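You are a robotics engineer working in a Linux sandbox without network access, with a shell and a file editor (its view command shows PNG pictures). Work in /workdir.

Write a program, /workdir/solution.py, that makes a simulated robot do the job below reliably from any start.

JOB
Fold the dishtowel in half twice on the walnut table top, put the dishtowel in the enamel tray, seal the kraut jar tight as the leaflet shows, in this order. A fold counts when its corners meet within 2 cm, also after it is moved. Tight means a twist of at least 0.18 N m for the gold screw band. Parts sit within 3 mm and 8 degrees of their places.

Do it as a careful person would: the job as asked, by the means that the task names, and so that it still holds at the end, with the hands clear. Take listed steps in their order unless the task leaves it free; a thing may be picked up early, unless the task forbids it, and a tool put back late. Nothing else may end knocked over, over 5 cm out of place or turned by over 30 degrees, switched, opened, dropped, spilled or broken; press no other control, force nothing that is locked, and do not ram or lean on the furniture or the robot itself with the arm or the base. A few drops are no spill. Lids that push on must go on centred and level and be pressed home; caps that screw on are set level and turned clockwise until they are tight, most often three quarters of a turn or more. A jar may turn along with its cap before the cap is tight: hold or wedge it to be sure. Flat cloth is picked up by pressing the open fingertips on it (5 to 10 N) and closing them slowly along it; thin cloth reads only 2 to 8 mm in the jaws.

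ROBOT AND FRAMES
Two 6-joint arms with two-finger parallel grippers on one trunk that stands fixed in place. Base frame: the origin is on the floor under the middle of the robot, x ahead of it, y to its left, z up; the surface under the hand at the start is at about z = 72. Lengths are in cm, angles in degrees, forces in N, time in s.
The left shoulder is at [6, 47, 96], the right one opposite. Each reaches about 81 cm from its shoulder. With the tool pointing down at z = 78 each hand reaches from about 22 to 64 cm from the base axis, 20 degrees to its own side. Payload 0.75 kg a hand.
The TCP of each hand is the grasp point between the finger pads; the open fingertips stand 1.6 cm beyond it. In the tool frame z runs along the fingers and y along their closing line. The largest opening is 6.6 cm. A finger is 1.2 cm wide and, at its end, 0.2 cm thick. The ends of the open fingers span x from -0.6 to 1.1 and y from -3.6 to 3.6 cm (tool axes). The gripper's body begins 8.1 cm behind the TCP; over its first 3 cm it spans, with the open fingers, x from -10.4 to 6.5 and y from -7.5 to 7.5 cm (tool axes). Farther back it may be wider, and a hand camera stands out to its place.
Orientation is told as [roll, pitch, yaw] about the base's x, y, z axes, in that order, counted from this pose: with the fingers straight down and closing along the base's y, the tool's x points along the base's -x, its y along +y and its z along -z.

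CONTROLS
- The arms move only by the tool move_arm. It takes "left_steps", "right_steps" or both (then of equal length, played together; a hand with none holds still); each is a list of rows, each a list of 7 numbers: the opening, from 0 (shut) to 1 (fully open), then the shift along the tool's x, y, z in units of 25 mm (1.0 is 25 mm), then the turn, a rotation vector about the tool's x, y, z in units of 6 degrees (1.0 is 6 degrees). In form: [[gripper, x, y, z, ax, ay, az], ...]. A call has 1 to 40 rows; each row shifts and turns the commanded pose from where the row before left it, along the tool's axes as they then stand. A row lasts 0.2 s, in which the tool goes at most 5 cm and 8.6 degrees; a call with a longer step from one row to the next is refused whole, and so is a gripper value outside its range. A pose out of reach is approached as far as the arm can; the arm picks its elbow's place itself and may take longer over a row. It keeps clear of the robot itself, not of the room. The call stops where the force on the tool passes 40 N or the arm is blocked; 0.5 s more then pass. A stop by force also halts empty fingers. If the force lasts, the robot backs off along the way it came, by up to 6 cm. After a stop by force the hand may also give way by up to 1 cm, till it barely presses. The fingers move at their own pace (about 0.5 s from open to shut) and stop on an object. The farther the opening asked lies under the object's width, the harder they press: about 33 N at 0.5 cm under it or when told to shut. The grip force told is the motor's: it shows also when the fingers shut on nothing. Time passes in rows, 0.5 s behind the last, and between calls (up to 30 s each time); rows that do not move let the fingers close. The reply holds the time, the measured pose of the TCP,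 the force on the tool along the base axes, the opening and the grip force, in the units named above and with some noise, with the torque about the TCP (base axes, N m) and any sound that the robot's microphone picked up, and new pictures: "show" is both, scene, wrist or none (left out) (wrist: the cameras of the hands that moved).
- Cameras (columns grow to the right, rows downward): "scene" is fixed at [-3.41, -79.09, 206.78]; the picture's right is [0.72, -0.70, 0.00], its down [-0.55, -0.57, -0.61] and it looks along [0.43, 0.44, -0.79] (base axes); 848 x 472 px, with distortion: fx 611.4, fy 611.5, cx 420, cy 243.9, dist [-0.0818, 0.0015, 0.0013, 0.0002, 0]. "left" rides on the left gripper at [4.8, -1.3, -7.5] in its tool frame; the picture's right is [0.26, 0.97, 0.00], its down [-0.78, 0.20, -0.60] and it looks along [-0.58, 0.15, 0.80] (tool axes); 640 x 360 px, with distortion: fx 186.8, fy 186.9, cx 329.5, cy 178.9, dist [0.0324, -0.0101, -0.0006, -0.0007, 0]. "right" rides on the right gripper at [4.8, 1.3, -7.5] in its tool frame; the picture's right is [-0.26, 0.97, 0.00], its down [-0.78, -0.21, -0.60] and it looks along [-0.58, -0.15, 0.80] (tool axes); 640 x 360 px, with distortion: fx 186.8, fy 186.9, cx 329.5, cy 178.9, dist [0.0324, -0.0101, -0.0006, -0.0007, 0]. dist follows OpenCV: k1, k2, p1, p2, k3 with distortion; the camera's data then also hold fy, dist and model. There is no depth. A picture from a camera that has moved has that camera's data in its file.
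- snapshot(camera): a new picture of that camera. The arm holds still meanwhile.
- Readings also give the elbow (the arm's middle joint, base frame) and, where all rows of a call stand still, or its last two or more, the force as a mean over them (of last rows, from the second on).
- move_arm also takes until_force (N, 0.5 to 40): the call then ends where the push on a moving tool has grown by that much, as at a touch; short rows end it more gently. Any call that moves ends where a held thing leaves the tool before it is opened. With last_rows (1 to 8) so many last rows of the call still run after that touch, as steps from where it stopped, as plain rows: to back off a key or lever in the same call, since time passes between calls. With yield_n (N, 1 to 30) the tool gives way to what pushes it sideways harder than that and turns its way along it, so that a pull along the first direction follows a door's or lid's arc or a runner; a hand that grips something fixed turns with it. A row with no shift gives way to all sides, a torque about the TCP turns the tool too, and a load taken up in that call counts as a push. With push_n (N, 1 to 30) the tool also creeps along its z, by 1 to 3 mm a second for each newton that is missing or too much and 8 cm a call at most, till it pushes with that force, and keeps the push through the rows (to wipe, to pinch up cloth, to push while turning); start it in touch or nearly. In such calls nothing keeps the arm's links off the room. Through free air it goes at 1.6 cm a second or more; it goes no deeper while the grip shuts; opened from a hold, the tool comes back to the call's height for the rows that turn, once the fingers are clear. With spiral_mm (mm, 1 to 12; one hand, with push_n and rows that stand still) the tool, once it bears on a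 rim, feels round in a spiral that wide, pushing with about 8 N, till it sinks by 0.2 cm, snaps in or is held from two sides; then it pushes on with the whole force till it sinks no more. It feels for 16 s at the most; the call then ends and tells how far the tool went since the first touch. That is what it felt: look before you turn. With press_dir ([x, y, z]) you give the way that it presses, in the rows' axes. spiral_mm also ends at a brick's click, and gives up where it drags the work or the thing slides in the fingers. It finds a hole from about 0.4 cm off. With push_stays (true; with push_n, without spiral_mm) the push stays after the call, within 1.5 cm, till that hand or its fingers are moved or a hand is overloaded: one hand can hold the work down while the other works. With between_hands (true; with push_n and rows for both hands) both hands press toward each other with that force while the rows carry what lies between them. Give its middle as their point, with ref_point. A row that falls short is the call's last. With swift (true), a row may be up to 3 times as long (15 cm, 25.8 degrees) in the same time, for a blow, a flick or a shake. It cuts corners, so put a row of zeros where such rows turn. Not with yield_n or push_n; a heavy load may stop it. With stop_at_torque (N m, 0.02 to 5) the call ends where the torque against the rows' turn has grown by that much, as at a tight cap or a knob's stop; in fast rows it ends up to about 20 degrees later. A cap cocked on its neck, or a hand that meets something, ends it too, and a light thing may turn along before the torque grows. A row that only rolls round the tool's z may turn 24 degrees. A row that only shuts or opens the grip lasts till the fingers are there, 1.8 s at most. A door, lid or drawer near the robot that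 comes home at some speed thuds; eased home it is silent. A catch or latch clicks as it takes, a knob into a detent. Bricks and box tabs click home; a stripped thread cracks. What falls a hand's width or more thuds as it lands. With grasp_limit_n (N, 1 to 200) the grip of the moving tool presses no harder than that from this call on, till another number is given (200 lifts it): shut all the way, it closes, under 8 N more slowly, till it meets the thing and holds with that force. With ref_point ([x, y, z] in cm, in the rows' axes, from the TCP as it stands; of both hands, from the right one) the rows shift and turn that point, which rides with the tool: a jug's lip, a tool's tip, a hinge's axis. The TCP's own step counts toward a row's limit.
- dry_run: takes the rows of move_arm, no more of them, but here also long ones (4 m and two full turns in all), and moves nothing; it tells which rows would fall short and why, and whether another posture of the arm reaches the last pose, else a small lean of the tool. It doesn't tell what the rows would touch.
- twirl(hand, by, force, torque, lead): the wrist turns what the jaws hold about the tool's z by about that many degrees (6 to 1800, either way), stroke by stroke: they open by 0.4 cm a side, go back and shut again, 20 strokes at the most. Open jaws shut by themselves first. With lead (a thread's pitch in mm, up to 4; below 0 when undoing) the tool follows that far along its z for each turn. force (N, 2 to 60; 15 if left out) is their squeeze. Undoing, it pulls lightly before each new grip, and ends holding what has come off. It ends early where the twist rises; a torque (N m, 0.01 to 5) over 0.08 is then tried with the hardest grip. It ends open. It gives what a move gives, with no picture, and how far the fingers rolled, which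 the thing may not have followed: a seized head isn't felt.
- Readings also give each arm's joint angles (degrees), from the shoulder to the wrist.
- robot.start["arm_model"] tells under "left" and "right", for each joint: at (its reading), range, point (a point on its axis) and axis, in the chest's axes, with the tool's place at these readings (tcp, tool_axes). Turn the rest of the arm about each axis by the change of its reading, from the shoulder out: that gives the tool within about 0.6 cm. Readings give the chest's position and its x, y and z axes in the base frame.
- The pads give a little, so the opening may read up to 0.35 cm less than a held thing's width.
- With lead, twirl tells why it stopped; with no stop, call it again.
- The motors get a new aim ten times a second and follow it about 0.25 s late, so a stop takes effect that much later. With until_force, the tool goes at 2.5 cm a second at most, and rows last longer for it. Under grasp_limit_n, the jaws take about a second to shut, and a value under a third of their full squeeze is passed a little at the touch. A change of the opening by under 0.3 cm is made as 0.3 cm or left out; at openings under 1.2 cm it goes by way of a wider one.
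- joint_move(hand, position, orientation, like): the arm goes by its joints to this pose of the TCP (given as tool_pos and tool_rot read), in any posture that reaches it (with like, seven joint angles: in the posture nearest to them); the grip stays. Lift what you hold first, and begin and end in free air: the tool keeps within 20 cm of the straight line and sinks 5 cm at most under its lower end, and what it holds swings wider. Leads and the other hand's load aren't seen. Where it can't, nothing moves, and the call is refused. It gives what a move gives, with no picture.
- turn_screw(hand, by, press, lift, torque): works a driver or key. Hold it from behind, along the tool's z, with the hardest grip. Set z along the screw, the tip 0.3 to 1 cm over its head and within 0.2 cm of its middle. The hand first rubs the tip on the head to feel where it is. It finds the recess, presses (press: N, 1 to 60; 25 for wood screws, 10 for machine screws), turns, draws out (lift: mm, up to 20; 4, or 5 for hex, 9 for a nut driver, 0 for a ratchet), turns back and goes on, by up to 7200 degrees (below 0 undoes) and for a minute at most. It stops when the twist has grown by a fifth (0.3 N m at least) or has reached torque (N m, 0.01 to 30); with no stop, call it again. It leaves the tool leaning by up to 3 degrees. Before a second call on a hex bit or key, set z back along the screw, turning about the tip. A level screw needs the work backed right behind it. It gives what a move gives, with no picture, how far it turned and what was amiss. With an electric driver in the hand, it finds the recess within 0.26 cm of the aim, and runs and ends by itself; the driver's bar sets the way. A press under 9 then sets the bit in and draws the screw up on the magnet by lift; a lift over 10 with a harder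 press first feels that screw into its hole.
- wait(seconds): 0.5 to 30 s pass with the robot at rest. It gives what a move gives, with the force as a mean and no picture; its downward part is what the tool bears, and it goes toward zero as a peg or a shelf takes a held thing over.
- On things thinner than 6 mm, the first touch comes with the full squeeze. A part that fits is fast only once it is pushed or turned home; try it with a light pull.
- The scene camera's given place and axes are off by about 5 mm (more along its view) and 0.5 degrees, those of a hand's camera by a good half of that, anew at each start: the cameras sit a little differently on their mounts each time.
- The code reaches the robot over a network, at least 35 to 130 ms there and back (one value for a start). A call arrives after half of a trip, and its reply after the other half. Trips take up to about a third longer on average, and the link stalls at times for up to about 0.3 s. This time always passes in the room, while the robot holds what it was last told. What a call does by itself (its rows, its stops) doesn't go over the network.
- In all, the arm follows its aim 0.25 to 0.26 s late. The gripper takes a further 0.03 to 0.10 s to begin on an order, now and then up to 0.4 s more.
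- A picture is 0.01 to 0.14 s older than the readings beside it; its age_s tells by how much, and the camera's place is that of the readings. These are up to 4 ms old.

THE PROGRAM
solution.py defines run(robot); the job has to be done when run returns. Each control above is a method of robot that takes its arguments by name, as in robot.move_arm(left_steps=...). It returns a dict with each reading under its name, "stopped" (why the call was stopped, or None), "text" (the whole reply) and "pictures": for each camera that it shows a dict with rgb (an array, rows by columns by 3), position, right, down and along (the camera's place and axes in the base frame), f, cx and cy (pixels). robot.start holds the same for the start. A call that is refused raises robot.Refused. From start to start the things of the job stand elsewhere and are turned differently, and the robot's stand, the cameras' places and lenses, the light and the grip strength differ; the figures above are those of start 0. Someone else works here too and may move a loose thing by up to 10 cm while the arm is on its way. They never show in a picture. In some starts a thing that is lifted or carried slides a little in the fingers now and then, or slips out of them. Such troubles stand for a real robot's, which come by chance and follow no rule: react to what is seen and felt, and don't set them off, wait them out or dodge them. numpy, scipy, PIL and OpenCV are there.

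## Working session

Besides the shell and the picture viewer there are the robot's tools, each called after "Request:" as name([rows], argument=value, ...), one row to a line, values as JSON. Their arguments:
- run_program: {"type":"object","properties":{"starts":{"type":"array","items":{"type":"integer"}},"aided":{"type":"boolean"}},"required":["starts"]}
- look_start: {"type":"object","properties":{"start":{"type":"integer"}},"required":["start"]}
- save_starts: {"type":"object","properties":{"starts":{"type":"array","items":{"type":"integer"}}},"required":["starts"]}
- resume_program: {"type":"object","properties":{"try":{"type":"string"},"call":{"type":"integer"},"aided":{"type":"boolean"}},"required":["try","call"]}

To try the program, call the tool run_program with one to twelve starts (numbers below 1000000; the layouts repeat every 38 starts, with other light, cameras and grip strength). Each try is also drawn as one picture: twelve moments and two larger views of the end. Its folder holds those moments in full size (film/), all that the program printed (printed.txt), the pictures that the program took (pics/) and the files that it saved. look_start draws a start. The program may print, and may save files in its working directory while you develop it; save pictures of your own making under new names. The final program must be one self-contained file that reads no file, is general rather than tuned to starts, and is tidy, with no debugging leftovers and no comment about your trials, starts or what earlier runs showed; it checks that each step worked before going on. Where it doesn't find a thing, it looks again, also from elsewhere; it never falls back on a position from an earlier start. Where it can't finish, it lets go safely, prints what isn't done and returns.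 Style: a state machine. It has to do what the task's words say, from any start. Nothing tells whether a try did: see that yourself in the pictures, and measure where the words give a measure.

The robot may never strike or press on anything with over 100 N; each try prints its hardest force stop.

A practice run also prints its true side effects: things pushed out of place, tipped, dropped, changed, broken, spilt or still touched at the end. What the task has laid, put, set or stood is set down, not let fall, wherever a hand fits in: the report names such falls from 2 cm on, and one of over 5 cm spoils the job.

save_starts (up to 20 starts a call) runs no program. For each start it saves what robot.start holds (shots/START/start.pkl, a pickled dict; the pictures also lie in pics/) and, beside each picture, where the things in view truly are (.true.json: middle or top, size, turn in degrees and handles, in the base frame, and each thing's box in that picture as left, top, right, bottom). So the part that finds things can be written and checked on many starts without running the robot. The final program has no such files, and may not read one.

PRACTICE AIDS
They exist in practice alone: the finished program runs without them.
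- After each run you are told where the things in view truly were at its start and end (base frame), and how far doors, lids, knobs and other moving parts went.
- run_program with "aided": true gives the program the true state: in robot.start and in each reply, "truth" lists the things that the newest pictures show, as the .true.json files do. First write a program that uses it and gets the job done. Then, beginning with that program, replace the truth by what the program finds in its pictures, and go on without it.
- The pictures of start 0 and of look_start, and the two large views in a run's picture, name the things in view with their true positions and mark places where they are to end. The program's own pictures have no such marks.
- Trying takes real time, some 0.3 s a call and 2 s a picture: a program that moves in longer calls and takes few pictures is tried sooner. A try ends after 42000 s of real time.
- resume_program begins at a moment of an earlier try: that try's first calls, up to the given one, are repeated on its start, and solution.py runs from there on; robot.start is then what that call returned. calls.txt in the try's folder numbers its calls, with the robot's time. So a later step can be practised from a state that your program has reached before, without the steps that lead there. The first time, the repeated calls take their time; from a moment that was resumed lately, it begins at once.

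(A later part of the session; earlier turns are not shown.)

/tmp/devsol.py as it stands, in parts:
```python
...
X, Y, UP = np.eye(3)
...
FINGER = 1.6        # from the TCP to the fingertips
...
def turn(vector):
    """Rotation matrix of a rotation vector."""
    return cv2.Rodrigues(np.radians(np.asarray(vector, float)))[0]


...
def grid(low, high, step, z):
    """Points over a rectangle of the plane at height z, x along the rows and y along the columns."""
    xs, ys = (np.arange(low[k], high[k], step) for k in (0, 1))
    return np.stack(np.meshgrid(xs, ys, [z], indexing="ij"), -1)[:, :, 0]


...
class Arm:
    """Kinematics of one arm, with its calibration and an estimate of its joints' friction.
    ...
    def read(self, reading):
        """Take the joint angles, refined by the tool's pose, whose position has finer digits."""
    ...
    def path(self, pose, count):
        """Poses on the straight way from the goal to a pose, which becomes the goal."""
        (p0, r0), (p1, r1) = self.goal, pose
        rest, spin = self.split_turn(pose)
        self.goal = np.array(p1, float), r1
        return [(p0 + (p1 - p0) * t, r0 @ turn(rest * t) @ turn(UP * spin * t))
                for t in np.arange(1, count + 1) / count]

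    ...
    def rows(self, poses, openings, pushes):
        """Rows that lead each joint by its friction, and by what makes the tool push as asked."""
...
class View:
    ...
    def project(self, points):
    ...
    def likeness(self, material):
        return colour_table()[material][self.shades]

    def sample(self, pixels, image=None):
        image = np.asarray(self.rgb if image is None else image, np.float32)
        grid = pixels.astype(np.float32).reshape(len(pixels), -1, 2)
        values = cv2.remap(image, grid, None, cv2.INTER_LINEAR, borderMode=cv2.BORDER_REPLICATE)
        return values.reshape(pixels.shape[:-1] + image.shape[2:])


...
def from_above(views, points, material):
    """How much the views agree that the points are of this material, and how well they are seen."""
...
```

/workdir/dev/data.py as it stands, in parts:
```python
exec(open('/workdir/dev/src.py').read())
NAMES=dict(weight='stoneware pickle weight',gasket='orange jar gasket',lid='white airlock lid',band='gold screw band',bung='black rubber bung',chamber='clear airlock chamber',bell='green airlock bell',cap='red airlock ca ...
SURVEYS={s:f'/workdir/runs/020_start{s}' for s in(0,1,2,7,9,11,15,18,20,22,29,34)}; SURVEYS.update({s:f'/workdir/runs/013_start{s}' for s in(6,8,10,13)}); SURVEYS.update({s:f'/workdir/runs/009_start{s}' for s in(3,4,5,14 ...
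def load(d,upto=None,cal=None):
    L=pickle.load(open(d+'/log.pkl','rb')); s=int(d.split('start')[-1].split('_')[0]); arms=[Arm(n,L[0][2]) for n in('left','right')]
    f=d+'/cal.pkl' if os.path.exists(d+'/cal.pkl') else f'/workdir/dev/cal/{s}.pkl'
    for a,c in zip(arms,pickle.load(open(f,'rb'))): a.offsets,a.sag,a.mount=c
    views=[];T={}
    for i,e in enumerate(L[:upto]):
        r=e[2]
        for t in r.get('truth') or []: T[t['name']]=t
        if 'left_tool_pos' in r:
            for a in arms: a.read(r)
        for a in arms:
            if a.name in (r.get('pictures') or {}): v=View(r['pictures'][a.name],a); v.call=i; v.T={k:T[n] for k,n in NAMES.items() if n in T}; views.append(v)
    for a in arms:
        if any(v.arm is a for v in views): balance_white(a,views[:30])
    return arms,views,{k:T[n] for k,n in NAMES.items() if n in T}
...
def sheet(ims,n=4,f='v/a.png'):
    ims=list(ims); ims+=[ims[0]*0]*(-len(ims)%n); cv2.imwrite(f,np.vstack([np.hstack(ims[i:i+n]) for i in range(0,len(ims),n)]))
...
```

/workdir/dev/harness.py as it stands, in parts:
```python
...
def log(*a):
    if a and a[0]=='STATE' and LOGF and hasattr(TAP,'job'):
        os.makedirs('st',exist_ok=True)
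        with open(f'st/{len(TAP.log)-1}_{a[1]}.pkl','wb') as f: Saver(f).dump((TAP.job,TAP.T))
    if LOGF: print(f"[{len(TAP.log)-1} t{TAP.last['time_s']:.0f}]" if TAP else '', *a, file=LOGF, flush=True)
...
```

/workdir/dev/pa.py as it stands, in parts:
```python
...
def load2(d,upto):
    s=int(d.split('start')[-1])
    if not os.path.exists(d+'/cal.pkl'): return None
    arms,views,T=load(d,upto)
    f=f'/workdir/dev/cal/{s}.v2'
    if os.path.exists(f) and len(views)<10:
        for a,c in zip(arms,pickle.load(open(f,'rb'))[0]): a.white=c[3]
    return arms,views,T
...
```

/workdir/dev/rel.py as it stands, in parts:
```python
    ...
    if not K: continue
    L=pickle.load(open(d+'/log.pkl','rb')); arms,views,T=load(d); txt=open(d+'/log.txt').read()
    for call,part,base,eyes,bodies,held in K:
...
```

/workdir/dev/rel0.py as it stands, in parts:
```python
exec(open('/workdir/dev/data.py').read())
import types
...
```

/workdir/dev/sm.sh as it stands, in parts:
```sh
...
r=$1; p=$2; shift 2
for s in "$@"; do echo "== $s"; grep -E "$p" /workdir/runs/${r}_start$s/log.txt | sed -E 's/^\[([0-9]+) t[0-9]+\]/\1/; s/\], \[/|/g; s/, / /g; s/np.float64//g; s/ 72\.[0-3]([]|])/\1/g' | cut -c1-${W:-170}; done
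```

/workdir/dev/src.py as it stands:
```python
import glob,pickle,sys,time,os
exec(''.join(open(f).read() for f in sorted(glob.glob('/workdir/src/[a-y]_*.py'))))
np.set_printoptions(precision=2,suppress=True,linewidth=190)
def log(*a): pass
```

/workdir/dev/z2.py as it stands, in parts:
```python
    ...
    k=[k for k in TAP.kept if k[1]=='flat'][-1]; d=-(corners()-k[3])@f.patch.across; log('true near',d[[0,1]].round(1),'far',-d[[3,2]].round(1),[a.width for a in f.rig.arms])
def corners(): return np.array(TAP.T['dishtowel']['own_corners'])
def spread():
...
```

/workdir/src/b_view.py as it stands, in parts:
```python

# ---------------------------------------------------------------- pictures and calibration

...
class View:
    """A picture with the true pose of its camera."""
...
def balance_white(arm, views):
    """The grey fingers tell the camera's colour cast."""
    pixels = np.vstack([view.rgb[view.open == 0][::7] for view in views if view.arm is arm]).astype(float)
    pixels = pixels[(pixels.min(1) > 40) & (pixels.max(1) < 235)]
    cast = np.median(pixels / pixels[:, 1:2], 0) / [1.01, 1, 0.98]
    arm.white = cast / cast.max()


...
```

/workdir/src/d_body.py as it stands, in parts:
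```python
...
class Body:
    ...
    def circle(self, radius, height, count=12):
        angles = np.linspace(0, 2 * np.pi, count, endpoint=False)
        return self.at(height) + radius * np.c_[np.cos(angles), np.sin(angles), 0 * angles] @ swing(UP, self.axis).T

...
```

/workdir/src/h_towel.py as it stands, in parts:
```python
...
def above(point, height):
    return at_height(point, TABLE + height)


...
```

```bash
cd /workdir && sed -n 125,175p src/b_view.py | grep -n "def \|return" ; grep -n "def from_above" -A16 src/*.py; grep -n "def find_rectangle" -A26 src/*.py
cat > dev/cov0.py <<'E'
exec(open('/workdir/dev/data.py').read())
import glob,re
out=[]
for d in sorted(glob.glob('/workdir/runs/04[357]_start*')+glob.glob('/workdir/runs/05[12]_start*')):
    try: T=open(d+'/log.txt').read()
    except Exception: continue
    cs=[int(c) for c in re.findall(r'\[(\d+) t\d+\] corner',T)]
    if not cs: continue
    ld=[int(c) for c in re.findall(r'\[(\d+) t\d+\] (?:landed|dragged) REL',T)]
    upto=max(cs+ld)+3
    L=pickle.load(open(d+'/log.pkl','rb'))
    s=int(d.split('start')[1]); arms=[Arm(n,L[0][2]) for n in('left','right')]
    for a,c in zip(arms,pickle.load(open(d+'/cal.pkl','rb'))): a.offsets,a.sag,a.mount=c
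    views=[]; keep={}; poses={}; tw={}
    for i,e in enumerate(L[:upto]):
        r=e[2]
        for t in r.get('truth') or []:
            if t['name']=='dishtowel': tw[i]=np.array(t['own_corners'])
        if 'left_tool_pos' in r:
            for a in arms: a.read(r)
            poses[i]=(arms[1].pose,arms[1].width)
        for a in arms:
            if a.name in (r.get('pictures') or {}): v=View(r['pictures'][a.name],a); v.call=i; views.append(v)
    f=f'/workdir/dev/cal/{s}.v2'
    if os.path.exists(f):
        for a,c in zip(arms,pickle.load(open(f,'rb'))[0]): a.white=c[3]
    else:
        for a in arms: balance_white(a,views[:30])
    out.append(dict(d=d.split('/')[-1].replace('start',''),T=T,corner=[v for v in views if v.call in cs],late=[v for v in views if v.call in ld],poses=poses,tw=tw))
pickle.dump(out,open('/tmp/cov.pkl','wb')); print(len(out))
E
OMP_NUM_THREADS=1 python3 dev/cov0.py; ls -la /tmp/cov.pkl
```

```text
5:        return offset, (merit[best] > 0) * np.clip((here[best] - 2) / 15, 0, 1)
8:    def shades(self):
10:        return tuple(np.moveaxis(np.minimum(balanced / 5, 51).astype(np.uint8), -1, 0))
12:    def likeness(self, material):
13:        return colour_table()[material][self.shades]
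15:    def sample(self, pixels, image=None):
19:        return values.reshape(pixels.shape[:-1] + image.shape[2:])
22:def balance_white(arm, views):
30:def from_above(views, points, material):
38:    return total / (seen + 1e-3), seen
41:def feature_tracks(views):
src/b_view.py:154:def from_above(views, points, material):
src/b_view.py-155-    """How much the views agree that the points are of this material, and how well they are seen."""
src/b_view.py-156-    total, seen = np.zeros((2,) + points.shape[:-1])
src/b_view.py-157-    for view in views:
src/b_view.py-158-        pixels, reach = view.project(points), view.eye - points
src/b_view.py-159-        weight = view.shows(pixels) * np.maximum(unit(reach)[..., 2], 0) ** 2 * 20 / norm(reach)
src/b_view.py-160-        total += weight * view.sample(pixels, view.likeness(material))
src/b_view.py-161-        seen += weight
src/b_view.py-162-    return total / (seen + 1e-3), seen
src/b_view.py-163-
src/b_view.py-164-
src/b_view.py-165-def feature_tracks(views):
src/b_view.py-166-    """Features seen in three or more views, as arrays of view, feature, ray in camera axes and colour."""
src/b_view.py-167-    sift = cv2.SIFT_create(1500, 3, 0.012, 15)
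src/b_view.py-168-    pixels, looks, rays = [], [], []
src/b_view.py-169-    for view in views:
src/b_view.py-170-        grey = (255 * (cv2.cvtColor(view.rgb, cv2.COLOR_RGB2GRAY) / 255) ** 0.6).astype(np.uint8)
src/e_scene.py:43:def find_rectangle(views, material, size, z, area):
src/e_scene.py-44-    """Middle, axes and contrast of the patch of a material that is most like a rectangle of this size."""
src/e_scene.py-45-    points = grid(*area, 0.5, z)
src/e_scene.py-46-    likeness = from_above(views, points, material)[0]
src/e_scene.py-47-    span = np.ceil(np.hypot(*size) / 2) + 3
src/e_scene.py-48-    offsets, found = grid((-span, -span), (span + 0.1, span + 0.1), 0.5, 0), []
src/e_scene.py-49-    for heading in range(-90, 90, 2):
src/e_scene.py-50-        beyond = (np.abs(offsets @ turn(UP * heading))[..., :2] - np.divide(size, 2)).max(-1)
src/e_scene.py-51-        weights = np.clip(-2 * beyond, -1, 1) * np.exp(-np.abs(beyond) / 3) * (beyond < 3)
src/e_scene.py-52-        weights /= np.where(weights > 0, weights.clip(0).sum(), (-weights).clip(0).sum())
src/e_scene.py-53-        contrast = cv2.filter2D(likeness, -1, weights, borderType=cv2.BORDER_CONSTANT)
src/e_scene.py-54-        found.append((points.reshape(-1, 3)[contrast.argmax()], turn(UP * heading), contrast.max()))
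src/e_scene.py-55-    return max(found, key=lambda rectangle: rectangle[2])
src/e_scene.py-56-
src/e_scene.py-57-
src/e_scene.py-58-def find_leaflet(features):
src/e_scene.py-59-    """Boxes round the leaning leaflet and its foot, from the features that lie in its plane."""
src/e_scene.py-60-    points = features[np.all((features > (52, -50, TABLE + 2)) & (features < (98, 50, TABLE + 27)), 1)]
src/e_scene.py-61-    if len(points) < 12:
src/e_scene.py-62-        raise Trouble("the leaflet is not to be seen")
src/e_scene.py-63-    a, b, c = points[np.random.default_rng(0).integers(len(points), size=(3, 400))]
src/e_scene.py-64-    normals = unit(np.cross(b - a, c - a))
src/e_scene.py-65-    near = np.abs(normals @ points.T - np.sum(normals * a, 1)[:, None]) < 0.5
src/e_scene.py-66-    points = points[near[np.argmax(near.sum(1) * (np.abs(normals[:, 0]) > 0.7))]]
src/e_scene.py-67-    normal = np.linalg.svd(points - points.mean(0))[2][2]
src/e_scene.py-68-    axes = turn(UP * bearing(normal * np.sign(normal[0])))
src/e_scene.py-69-    sheet = axes @ turn(Y * 30)
57
-rw-r--r-- 1 agent agent 183243443 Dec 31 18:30 /tmp/cov.pkl
```

```bash
cd /workdir && cat > dev/cov1.py <<'E'
exec(open('/workdir/dev/data.py').read())
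import re
D=pickle.load(open('/tmp/cov.pkl','rb')); ims=[]
for c in D:
    if c['d'] not in sys.argv[1:]: continue
    v=c['corner'][-1]; p,R=v.tool
    P=lambda x,z:p+R@np.array([x,-v.width/2,z])
    q=v.project(P(0,.5)); k=4; r=52; M=np.array([[k,0,k*(r-q[0])],[0,k,k*(r-q[1])]],float)
    im=cv2.warpAffine((255*(v.rgb/255)**.6).astype(np.uint8),M,(2*r*k,2*r*k),flags=cv2.INTER_CUBIC)
    for z in np.arange(1.6,-3,-1):
        for x in(-1,1):
            u=v.project(P(x*np.interp(z,(-2.8,0,1.6),(1.5,.9,.62)),z))@M[:,:2].T+M[:,2]; cv2.circle(im,tuple(u.round().astype(int).tolist()),2,(255,0,255) if x>0 else (255,255,0),-1)
    cv2.putText(im,c['d'],(4,14),0,.5,(255,255,0),1); ims.append(im[...,::-1])
sheet(ims,4)
E
python3 dev/cov1.py 051_11 051_32 051_30 051_12 052_32 052_107 052_70 052_8
```

```text
(no output)
```

View /workdir/v/a.png

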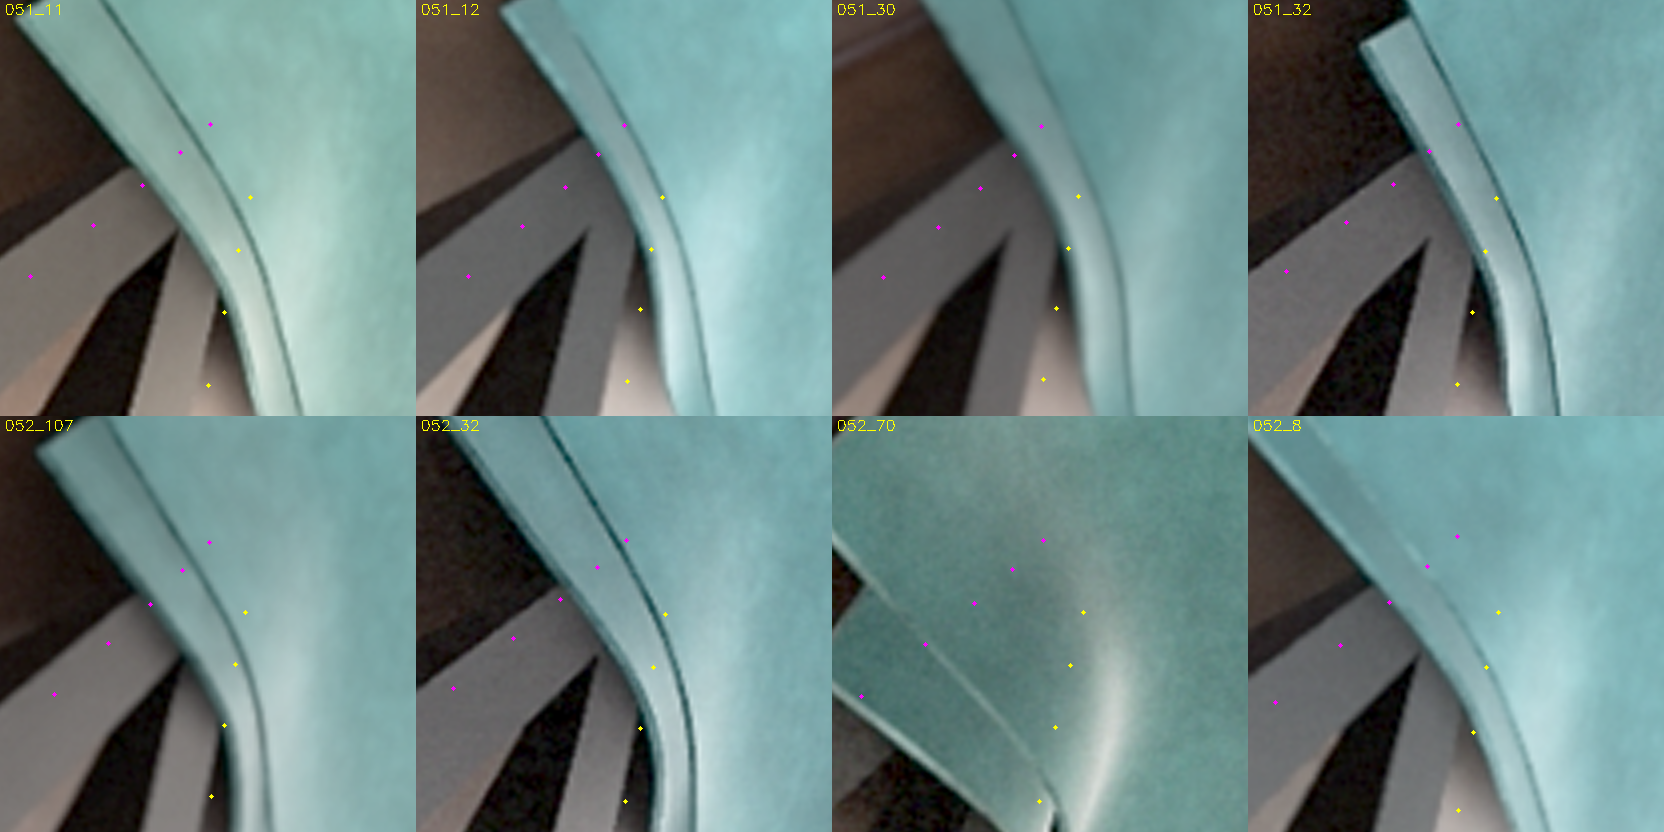

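```bash
cd /workdir && cat > dev/cov2.py <<'E'
exec(open('/workdir/dev/data.py').read())
import re
D=pickle.load(open('/tmp/cov.pkl','rb')); rows=[]
def cover(v):
    p,R=v.tool; P=grid((-.3,0),(.61,6),.1,0)
    pts=p+np.stack([P[...,0],P[...,0]*0-v.width/2,FINGER-P[...,1]],-1)@R.T
    return .1*np.sum(v.sample(v.project(pts),v.likeness('towel'))>.4,1).mean()
def corner(v,hd,h):
    p,R=v.tool; tip=p+R@(0,-v.width/2,FINGER); o=grid((-6,0),(6,10),.1,0)
    t,s=from_above([v],above(tip,h)+o@turn(UP*hd).T,'towel'); c=o[ndimage.binary_opening((t>.5)&(s>.02),iterations=3)]
    return c[np.argmax(c@(-.8,1,0)),:2]
for c in D:
    T=c['T']
    def g(tag): return [x for x in re.findall(r'\] '+tag+r' (.*)',T) if tag not in('packet','gripped','laid') or 'c0' in x]
    def cs(s): return np.array(re.findall(r'\(([-+\d.]+),([-+\d.]+)',s),float)
    cov=[round(cover(v),2) for v in c['corner']]; cor=[np.array(re.findall(r'[-\d.]+',x),float) for x in g('corner')]
    if not g('packet'): print(c['d'],cov); continue
    pk=cs(g('packet')[0]); le=np.array(g('left corner err')[0].split()[:2],float); fe=np.array(re.findall(r'[-\d.]+',g('flat err')[-1])[:2],float)
    if np.abs(pk).max()>3.6 or pk[0,0]>1.3: print(c['d'],'odd'); continue
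    ld=g('landing')[0].split(']')[1].split(); roll=float(ld[1]); hd=float(ld[0])
    flap=(pk[2]+pk[3])/2; L=pk[0,0]-pk[1,0]; R=pk[2,0]-pk[3,0]
    rows.append((c['d'],cov,cor[-1],roll,hd,L,R,le,fe,flap)); print(c['d'].ljust(7),cov,cor[-1],'roll',roll,'hd',round(hd),'L %.1f R %.1f'%(L,R),'lerr',(le-[fe[1],-fe[0]]).round(1),'flap',flap.round(1))
pickle.dump(rows,open('/tmp/rows.pkl','wb'))
E
OMP_NUM_THREADS=1 python3 dev/cov2.py | sed 's/np.float64//g' | tr -d '()' | tr -s ' '
```

```text
043_0 odd
043_10 [1.68] [-1.5 4.9] roll 35.0 hd 91 L 1.2 R 0.1 lerr [0.4 0.7] flap [0.4 0.3]
043_18 [1.6] [-1.4 4.5] roll 35.0 hd 91 L 1.2 R 0.1 lerr [0.3 0.6] flap [ 0.2 -0.1]
043_2 [1.55] [-0.7 4.8] roll 35.0 hd 92 L 1.2 R 0.0 lerr [0.4 0.6] flap [ 0.2 -0.2]
043_20 [1.62]
043_22 odd
043_3 [1.51] [-1.5 4.6] roll 17.0 hd 92 L 1.2 R 0.1 lerr [0.3 0.2] flap [ 0.6 -0.4]
043_4 [2.07] [-1.8 4.7] roll 32.0 hd 91 L 1.2 R 0.3 lerr [0.4 0.7] flap [0.2 0.2]
043_5 [1.8] [-1.4 5. ] roll 35.0 hd 83 L 1.6 R 0.5 lerr [0.5 0.6] flap [ 0.6 -0. ]
043_8 [1.66] [-1.4 4.7] roll 35.0 hd 92 L 1.4 R 0.1 lerr [0.3 0.4] flap [ 0.4 -0.3]
043_9 [1.4] [-1.3 5.2] roll 35.0 hd 90 L 1.8 R 0.5 lerr [0.6 0.5] flap [0.6 0.4]
045_0 [1.7] [-1.5 4.6] roll 35.0 hd 91 L 1.4 R 0.4 lerr [0.2 0.4] flap [ 0. -0.4]
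045_14 [1.8] [-1.7 5.1] roll 35.0 hd 90 L 1.6 R 0.6 lerr [0.5 0.3] flap [ 0.7 -0.1]
045_20 [0.68, 0.69] [-0.4 4.8] roll 5.0 hd 89 L 1.4 R 0.1 lerr [-0. 0.5] flap [-0.6 -0.2]
045_22 odd
045_29 [1.31] [-1.1 4.8] roll 17.0 hd 91 L 1.6 R 0.5 lerr [0.7 0.5] flap [-0. 0.]
045_3 [1.86] [-1.5 4.4] roll 14.0 hd 92 L 1.4 R 0.2 lerr [0.6 0. ] flap [ 0.9 -0.2]
045_34 [2.03] [-1.7 4.5] roll 35.0 hd 92 L 1.2 R 0.2 lerr [-0. 0.4] flap [ 0.4 -0.5]
045_4 [1.8] [-1.4 4.9] roll 32.0 hd 92 L 1.8 R 0.3 lerr [0.6 0.5] flap [ 0.2 -0. ]
045_5 [1.6] [-1.2 5.1] roll 35.0 hd 81 L 1.6 R 0.7 lerr [0.4 0.4] flap [ 0.4 -0.3]
045_6 [1.63] [-1.4 4.9] roll 35.0 hd 92 L 1.4 R 0.4 lerr [0.3 0.6] flap [0.1 0.6]
045_8 [1.48, 1.45] [-0.9 4.7] roll 35.0 hd 89 L 1.6 R 0.5 lerr [0.5 0.5] flap [-0. -0.2]
045_9 [1.47, 1.65] [-1.4 4.6] roll 35.0 hd 90 L 1.4 R 0.4 lerr [0.5 0.3] flap [ 0.3 -0.2]
047_107 [1.53, 1.71] [-0.9 3. ] roll 35.0 hd 92 L 1.8 R 0.5 lerr [0.6 0.4] flap [ 0.6 -0.4]
047_24 [1.89] [-1.7 4.9] roll 26.0 hd 90 L 1.4 R 0.4 lerr [0.4 0.3] flap [ 0.5 -0.2]
047_30 [1.84] [-1.6 4.8] roll 20.0 hd 92 L 1.6 R 0.2 lerr [0.7 0.4] flap [0.2 0. ]
047_32 [1.71] [-1.4 4.4] roll 35.0 hd 91 L 1.4 R 0.2 lerr [0.4 0.4] flap [0.7 0. ]
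047_49 [1.9] [-1.6 4.5] roll 35.0 hd 92 L 1.6 R 0.2 lerr [0.1 0.4] flap [-0.2 0.6]
047_51 [1.63] [-1.4 4.1] roll 35.0 hd 92 L 1.6 R 0.4 lerr [0.4 0.2] flap [0.4 0.1]
047_68 [2.0] [-1.2 3. ] roll 23.0 hd 95 L 1.2 R 0.4 lerr [0.4 0.6] flap [ 0.2 -0.2]
047_69 [1.3, 1.3] [-1. 4.8] roll 35.0 hd 90 L 1.6 R 0.4 lerr [0.6 0.8] flap [0.4 0.3]
047_70 [1.18, 1.21] [-0.6 3.2] roll 35.0 hd 89 L 1.8 R 0.6 lerr [0.5 0.2] flap [ 0.1 -0.6]
047_89 [1.88] [-1.1 2.6] roll 35.0 hd 95 L 1.2 R 0.3 lerr [0.1 0.5] flap [-0. -0.2]
051_107 [1.18, 1.34] [-0.7 3.1] roll 35.0 hd 91 L 1.8 R 0.7 lerr [0.8 0.4] flap [ 0.4 -0.1]
051_11 [1.93] [-1.2 3. ] roll 35.0 hd 93 L 1.4 R 0.4 lerr [0. 0.3] flap [-0.2 0.3]
051_12 [1.14, 1.18] [-0.2 3.2] roll 14.0 hd 91 L 1.6 R 0.1 lerr [0.7 0.3] flap [ 0. -0.8]
051_24 [1.93] [-1.2 3.2] roll 29.0 hd 93 L 1.4 R 0.5 lerr [0.3 0.5] flap [-0.2 -0.2]
051_30 [1.06, 1.02] [-0.5 3.3] roll 23.0 hd 91 L 1.6 R 0.6 lerr [0.5 0.4] flap [-0.5 -0.7]
051_32 [1.33, 1.33, 1.36] [-0. 3.] roll 35.0 hd 89 L 1.8 R 0.5 lerr [0.6 0.2] flap [ 0.8 -1.4]
051_36 [1.87] [-1.1 3.2] roll 35.0 hd 92 L 1.4 R 0.4 lerr [0.4 0.1] flap [ 0.2 -0.7]
051_49 [1.81] [-1.2 3.2] roll 35.0 hd 92 L 1.6 R 0.2 lerr [0. 0.3] flap [0. 0.4]
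051_51 [0.0, 0.01, 0.0, 0.0, 0.0, 0.0, 0.0, 0.0, 0.03, 0.0, 0.0, 0.0]
051_69 [1.21, 1.15] [-0.6 3.1] roll 35.0 hd 91 L 1.8 R 0.3 lerr [0.7 0.6] flap [0.2 0.1]
051_70 [1.31, 1.4] [-0.7 2.9] roll 35.0 hd 90 L 2.0 R 0.9 lerr [0.5 0.1] flap [ 1. -0.6]
051_71 [1.51, 1.53] [-0.8 2.9] roll 35.0 hd 91 L 1.2 R 0.3 lerr [0.3 0.5] flap [ 0.4 -0.6]
052_107 [1.32, 2.03] [-1.2 2.9] roll 35.0 hd 92 L 1.6 R 0.3 lerr [0.8 0.3] flap [ 1.2 -0.6]
052_12 [1.22, 2.03, 0.0]
052_14 [1.82] [-1.3 3.3] roll 35.0 hd 92 L 1.6 R 0.5 lerr [0.4 0.1] flap [ 0.8 -0.2]
052_17 [1.7] [-1.1 3.2] roll 35.0 hd 94 L 1.2 R 0.4 lerr [-0.3 0. ] flap [-0.1 -0.5]
052_30 [1.96] [-1.2 2.9] roll 23.0 hd 95 L 1.2 R 0.1 lerr [0.4 0.4] flap [ 0.4 -0. ]
052_32 [1.23, 1.8] [-1.1 3.1] roll 35.0 hd 89 L 2.0 R 0.5 lerr [0.7 0. ] flap [ 1.2 -0.7]
052_5 [1.66]
052_51 [0.05, 1.24, 2.19] [-1.4 2.7] roll 35.0 hd 92 L 1.6 R 0.3 lerr [0.3 0.2] flap [ 1.2 -0.4]
052_69 [1.34, 2.02, 2.45, 0.0]
052_70 [1.24, 2.03, 2.83, 3.97] [-1.9 2.9] roll 35.0 hd 92 L 1.8 R 0.4 lerr [0.6 0.1] flap [ 3.2 -1.4]
052_8 [2.02] [-1.3 3.2] roll 35.0 hd 92 L 1.0 R 0.1 lerr [0. 0.4] flap [ 0.6 -1. ]
052_9 [1.35]
```

```bash
cd /workdir && cat > /tmp/c.py <<'E'
import pickle,numpy as np
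np.set_printoptions(precision=2,suppress=True)
R=[r for r in pickle.load(open('/tmp/rows.pkl','rb')) if r[0]!='052_70']
F=dict(cov=[r[1][-1]-1.75 for r in R],cov0=[max(r[1][0],1)-1.75 for r in R],cx=[r[2][0]+1.3 for r in R],cy=[r[2][1]-3.1 for r in R],roll=[(r[3]-35)/10 for r in R],hd=[r[4]-91-(-9 if r[4]<85 else 0) for r in R],L=[r[5]-1.5 for r in R],R=[r[6]-.35 for r in R],lx=[r[7][0]-r[8][1]-.4 for r in R],ly=[r[7][1]+r[8][0]-.4 for r in R])
Y=np.array([r[9] for r in R])
for k,sets in((0,['','cov','cov cov0','cov lx','cov cov0 lx','cov cov0 roll','cov cov0 L','cov cov0 cx cy','cov cov0 cx cy roll hd','cov cov0 cx cy roll hd lx L R']),(1,['','cy','cy cx','cy cov','cy cov cov0','cy cx ly','cy cx hd','cy cx cov cov0 roll hd','cy cx cov cov0 roll hd ly L R'])):
  for s in sets:
    A=np.c_[np.ones(len(R)),*[F[n] for n in s.split()]]; w=np.linalg.lstsq(A,Y[:,k],rcond=None)[0]; e=Y[:,k]-A@w
    print('along' if k==0 else 'across',s.ljust(32),w,'rms %.2f max %.2f'%(np.sqrt((e@e)/(len(R)-len(w))),abs(e).max()))
E
python3 /tmp/c.py
```

```text
along                                  [0.33] rms 0.41 max 0.98
along cov                              [0.38 0.48] rms 0.38 max 0.85
along cov cov0                         [ 0.29  1.2  -1.  ] rms 0.33 max 0.64
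along cov lx                           [0.4  0.64 0.88] rms 0.33 max 0.67
along cov cov0 lx                      [ 0.33  1.13 -0.74  0.65] rms 0.30 max 0.61
along cov cov0 roll                    [ 0.31  1.13 -0.97  0.06] rms 0.33 max 0.70
along cov cov0 L                       [ 0.32  1.16 -0.79  0.42] rms 0.32 max 0.62
along cov cov0 cx cy                   [ 0.22  1.36 -1.07  0.1   0.07] rms 0.33 max 0.69
along cov cov0 cx cy roll hd           [ 0.46  1.21 -0.72 -0.09 -0.07  0.01 -0.13] rms 0.31 max 0.55
along cov cov0 cx cy roll hd lx L R    [ 0.55  0.89 -0.51 -0.23 -0.13  0.05 -0.11  0.64 -0.08 -0.23] rms 0.29 max 0.56
across                                  [-0.21] rms 0.40 max 1.14
across cy                               [-0.4   0.22] rms 0.36 max 0.93
across cy cx                            [-0.29  0.15 -0.33] rms 0.34 max 0.78
across cy cov                           [-0.39  0.23  0.22] rms 0.36 max 0.86
across cy cov cov0                      [-0.35  0.21  0.06  0.2 ] rms 0.36 max 0.86
across cy cx ly                         [-0.2   0.07 -0.38  0.9 ] rms 0.31 max 0.89
across cy cx hd                         [-0.44  0.25 -0.13  0.1 ] rms 0.32 max 0.70
across cy cx cov cov0 roll hd           [-0.36  0.15 -0.6  -0.71 -0.13  0.11  0.13] rms 0.31 max 0.62
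across cy cx cov cov0 roll hd ly L R    [-0.16  0.01 -0.83 -0.84  0.18  0.04  0.11  0.89  0.91 -0.38] rms 0.26 max 0.64
```

```bash
cd /workdir && cat > /tmp/d.py <<'E'
exec(open('/workdir/dev/cov2.py').read().split('for c in D:')[0])
import glob,json,copy
ref=[c for c in D if c['d']=='051_11'][0]['corner'][0]; ims=[]
for d in sorted(glob.glob('/workdir/runs/046_start*')):
    out=[]
    for f in sorted(glob.glob(d+'/pics/*_right.json'))[15:24]:
        p=json.load(open(f)); z=p['position'][2]; a=np.array(p['along'])
        if z<86 and a[1]>.3 and a[0]>.3:
            v=copy.copy(ref); v.__dict__.pop('shades',None); v.rgb=np.ascontiguousarray(cv2.imread(f[:-4]+'png')[...,::-1]); v.arm=copy.copy(ref.arm); v.arm.white=np.ones(3)
            out.append((f[-14:-11],round(float(cover(v)),2),corner(v,90,1.5).round(1).tolist()))
    print(d[-7:],out)
E
OMP_NUM_THREADS=1 python3 /tmp/d.py; grep -n "INSET =" bak_046/h_towel.py
```

```text
start23 [('057', 0.43, [-0.6, 5.3]), ('059', 0.73, [-0.7, 4.4])]
start24 [('058', 1.59, [-1.4, 4.4])]
start25 [('059', 1.45, [-1.2, 4.9])]
start27 [('060', 1.75, [-1.4, 4.2])]
start28 [('062', 1.26, [-1.1, 4.2])]
start30 [('058', 0.43, [-0.5, 6.4]), ('060', 0.49, [-0.4, 5.0])]
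start32 [('082', 0.39, [-0.7, 5.6]), ('084', 0.58, [-0.6, 4.9])]
start35 [('058', 1.17, [-1.3, 4.2])]
start36 [('058', 1.23, [-1.2, 4.6])]
start49 [('103', 1.81, [-1.4, 4.9])]
start51 [('081', 0.0, [-0.3, 5.9]), ('083', 0.01, [-0.3, 4.2])]
start69 [('067', 1.81, [-1.1, 6.4]), ('070', 1.68, [-1.1, 4.9])]
10:INSET = 5.5                     # from the corners to where the strip's end is held
```

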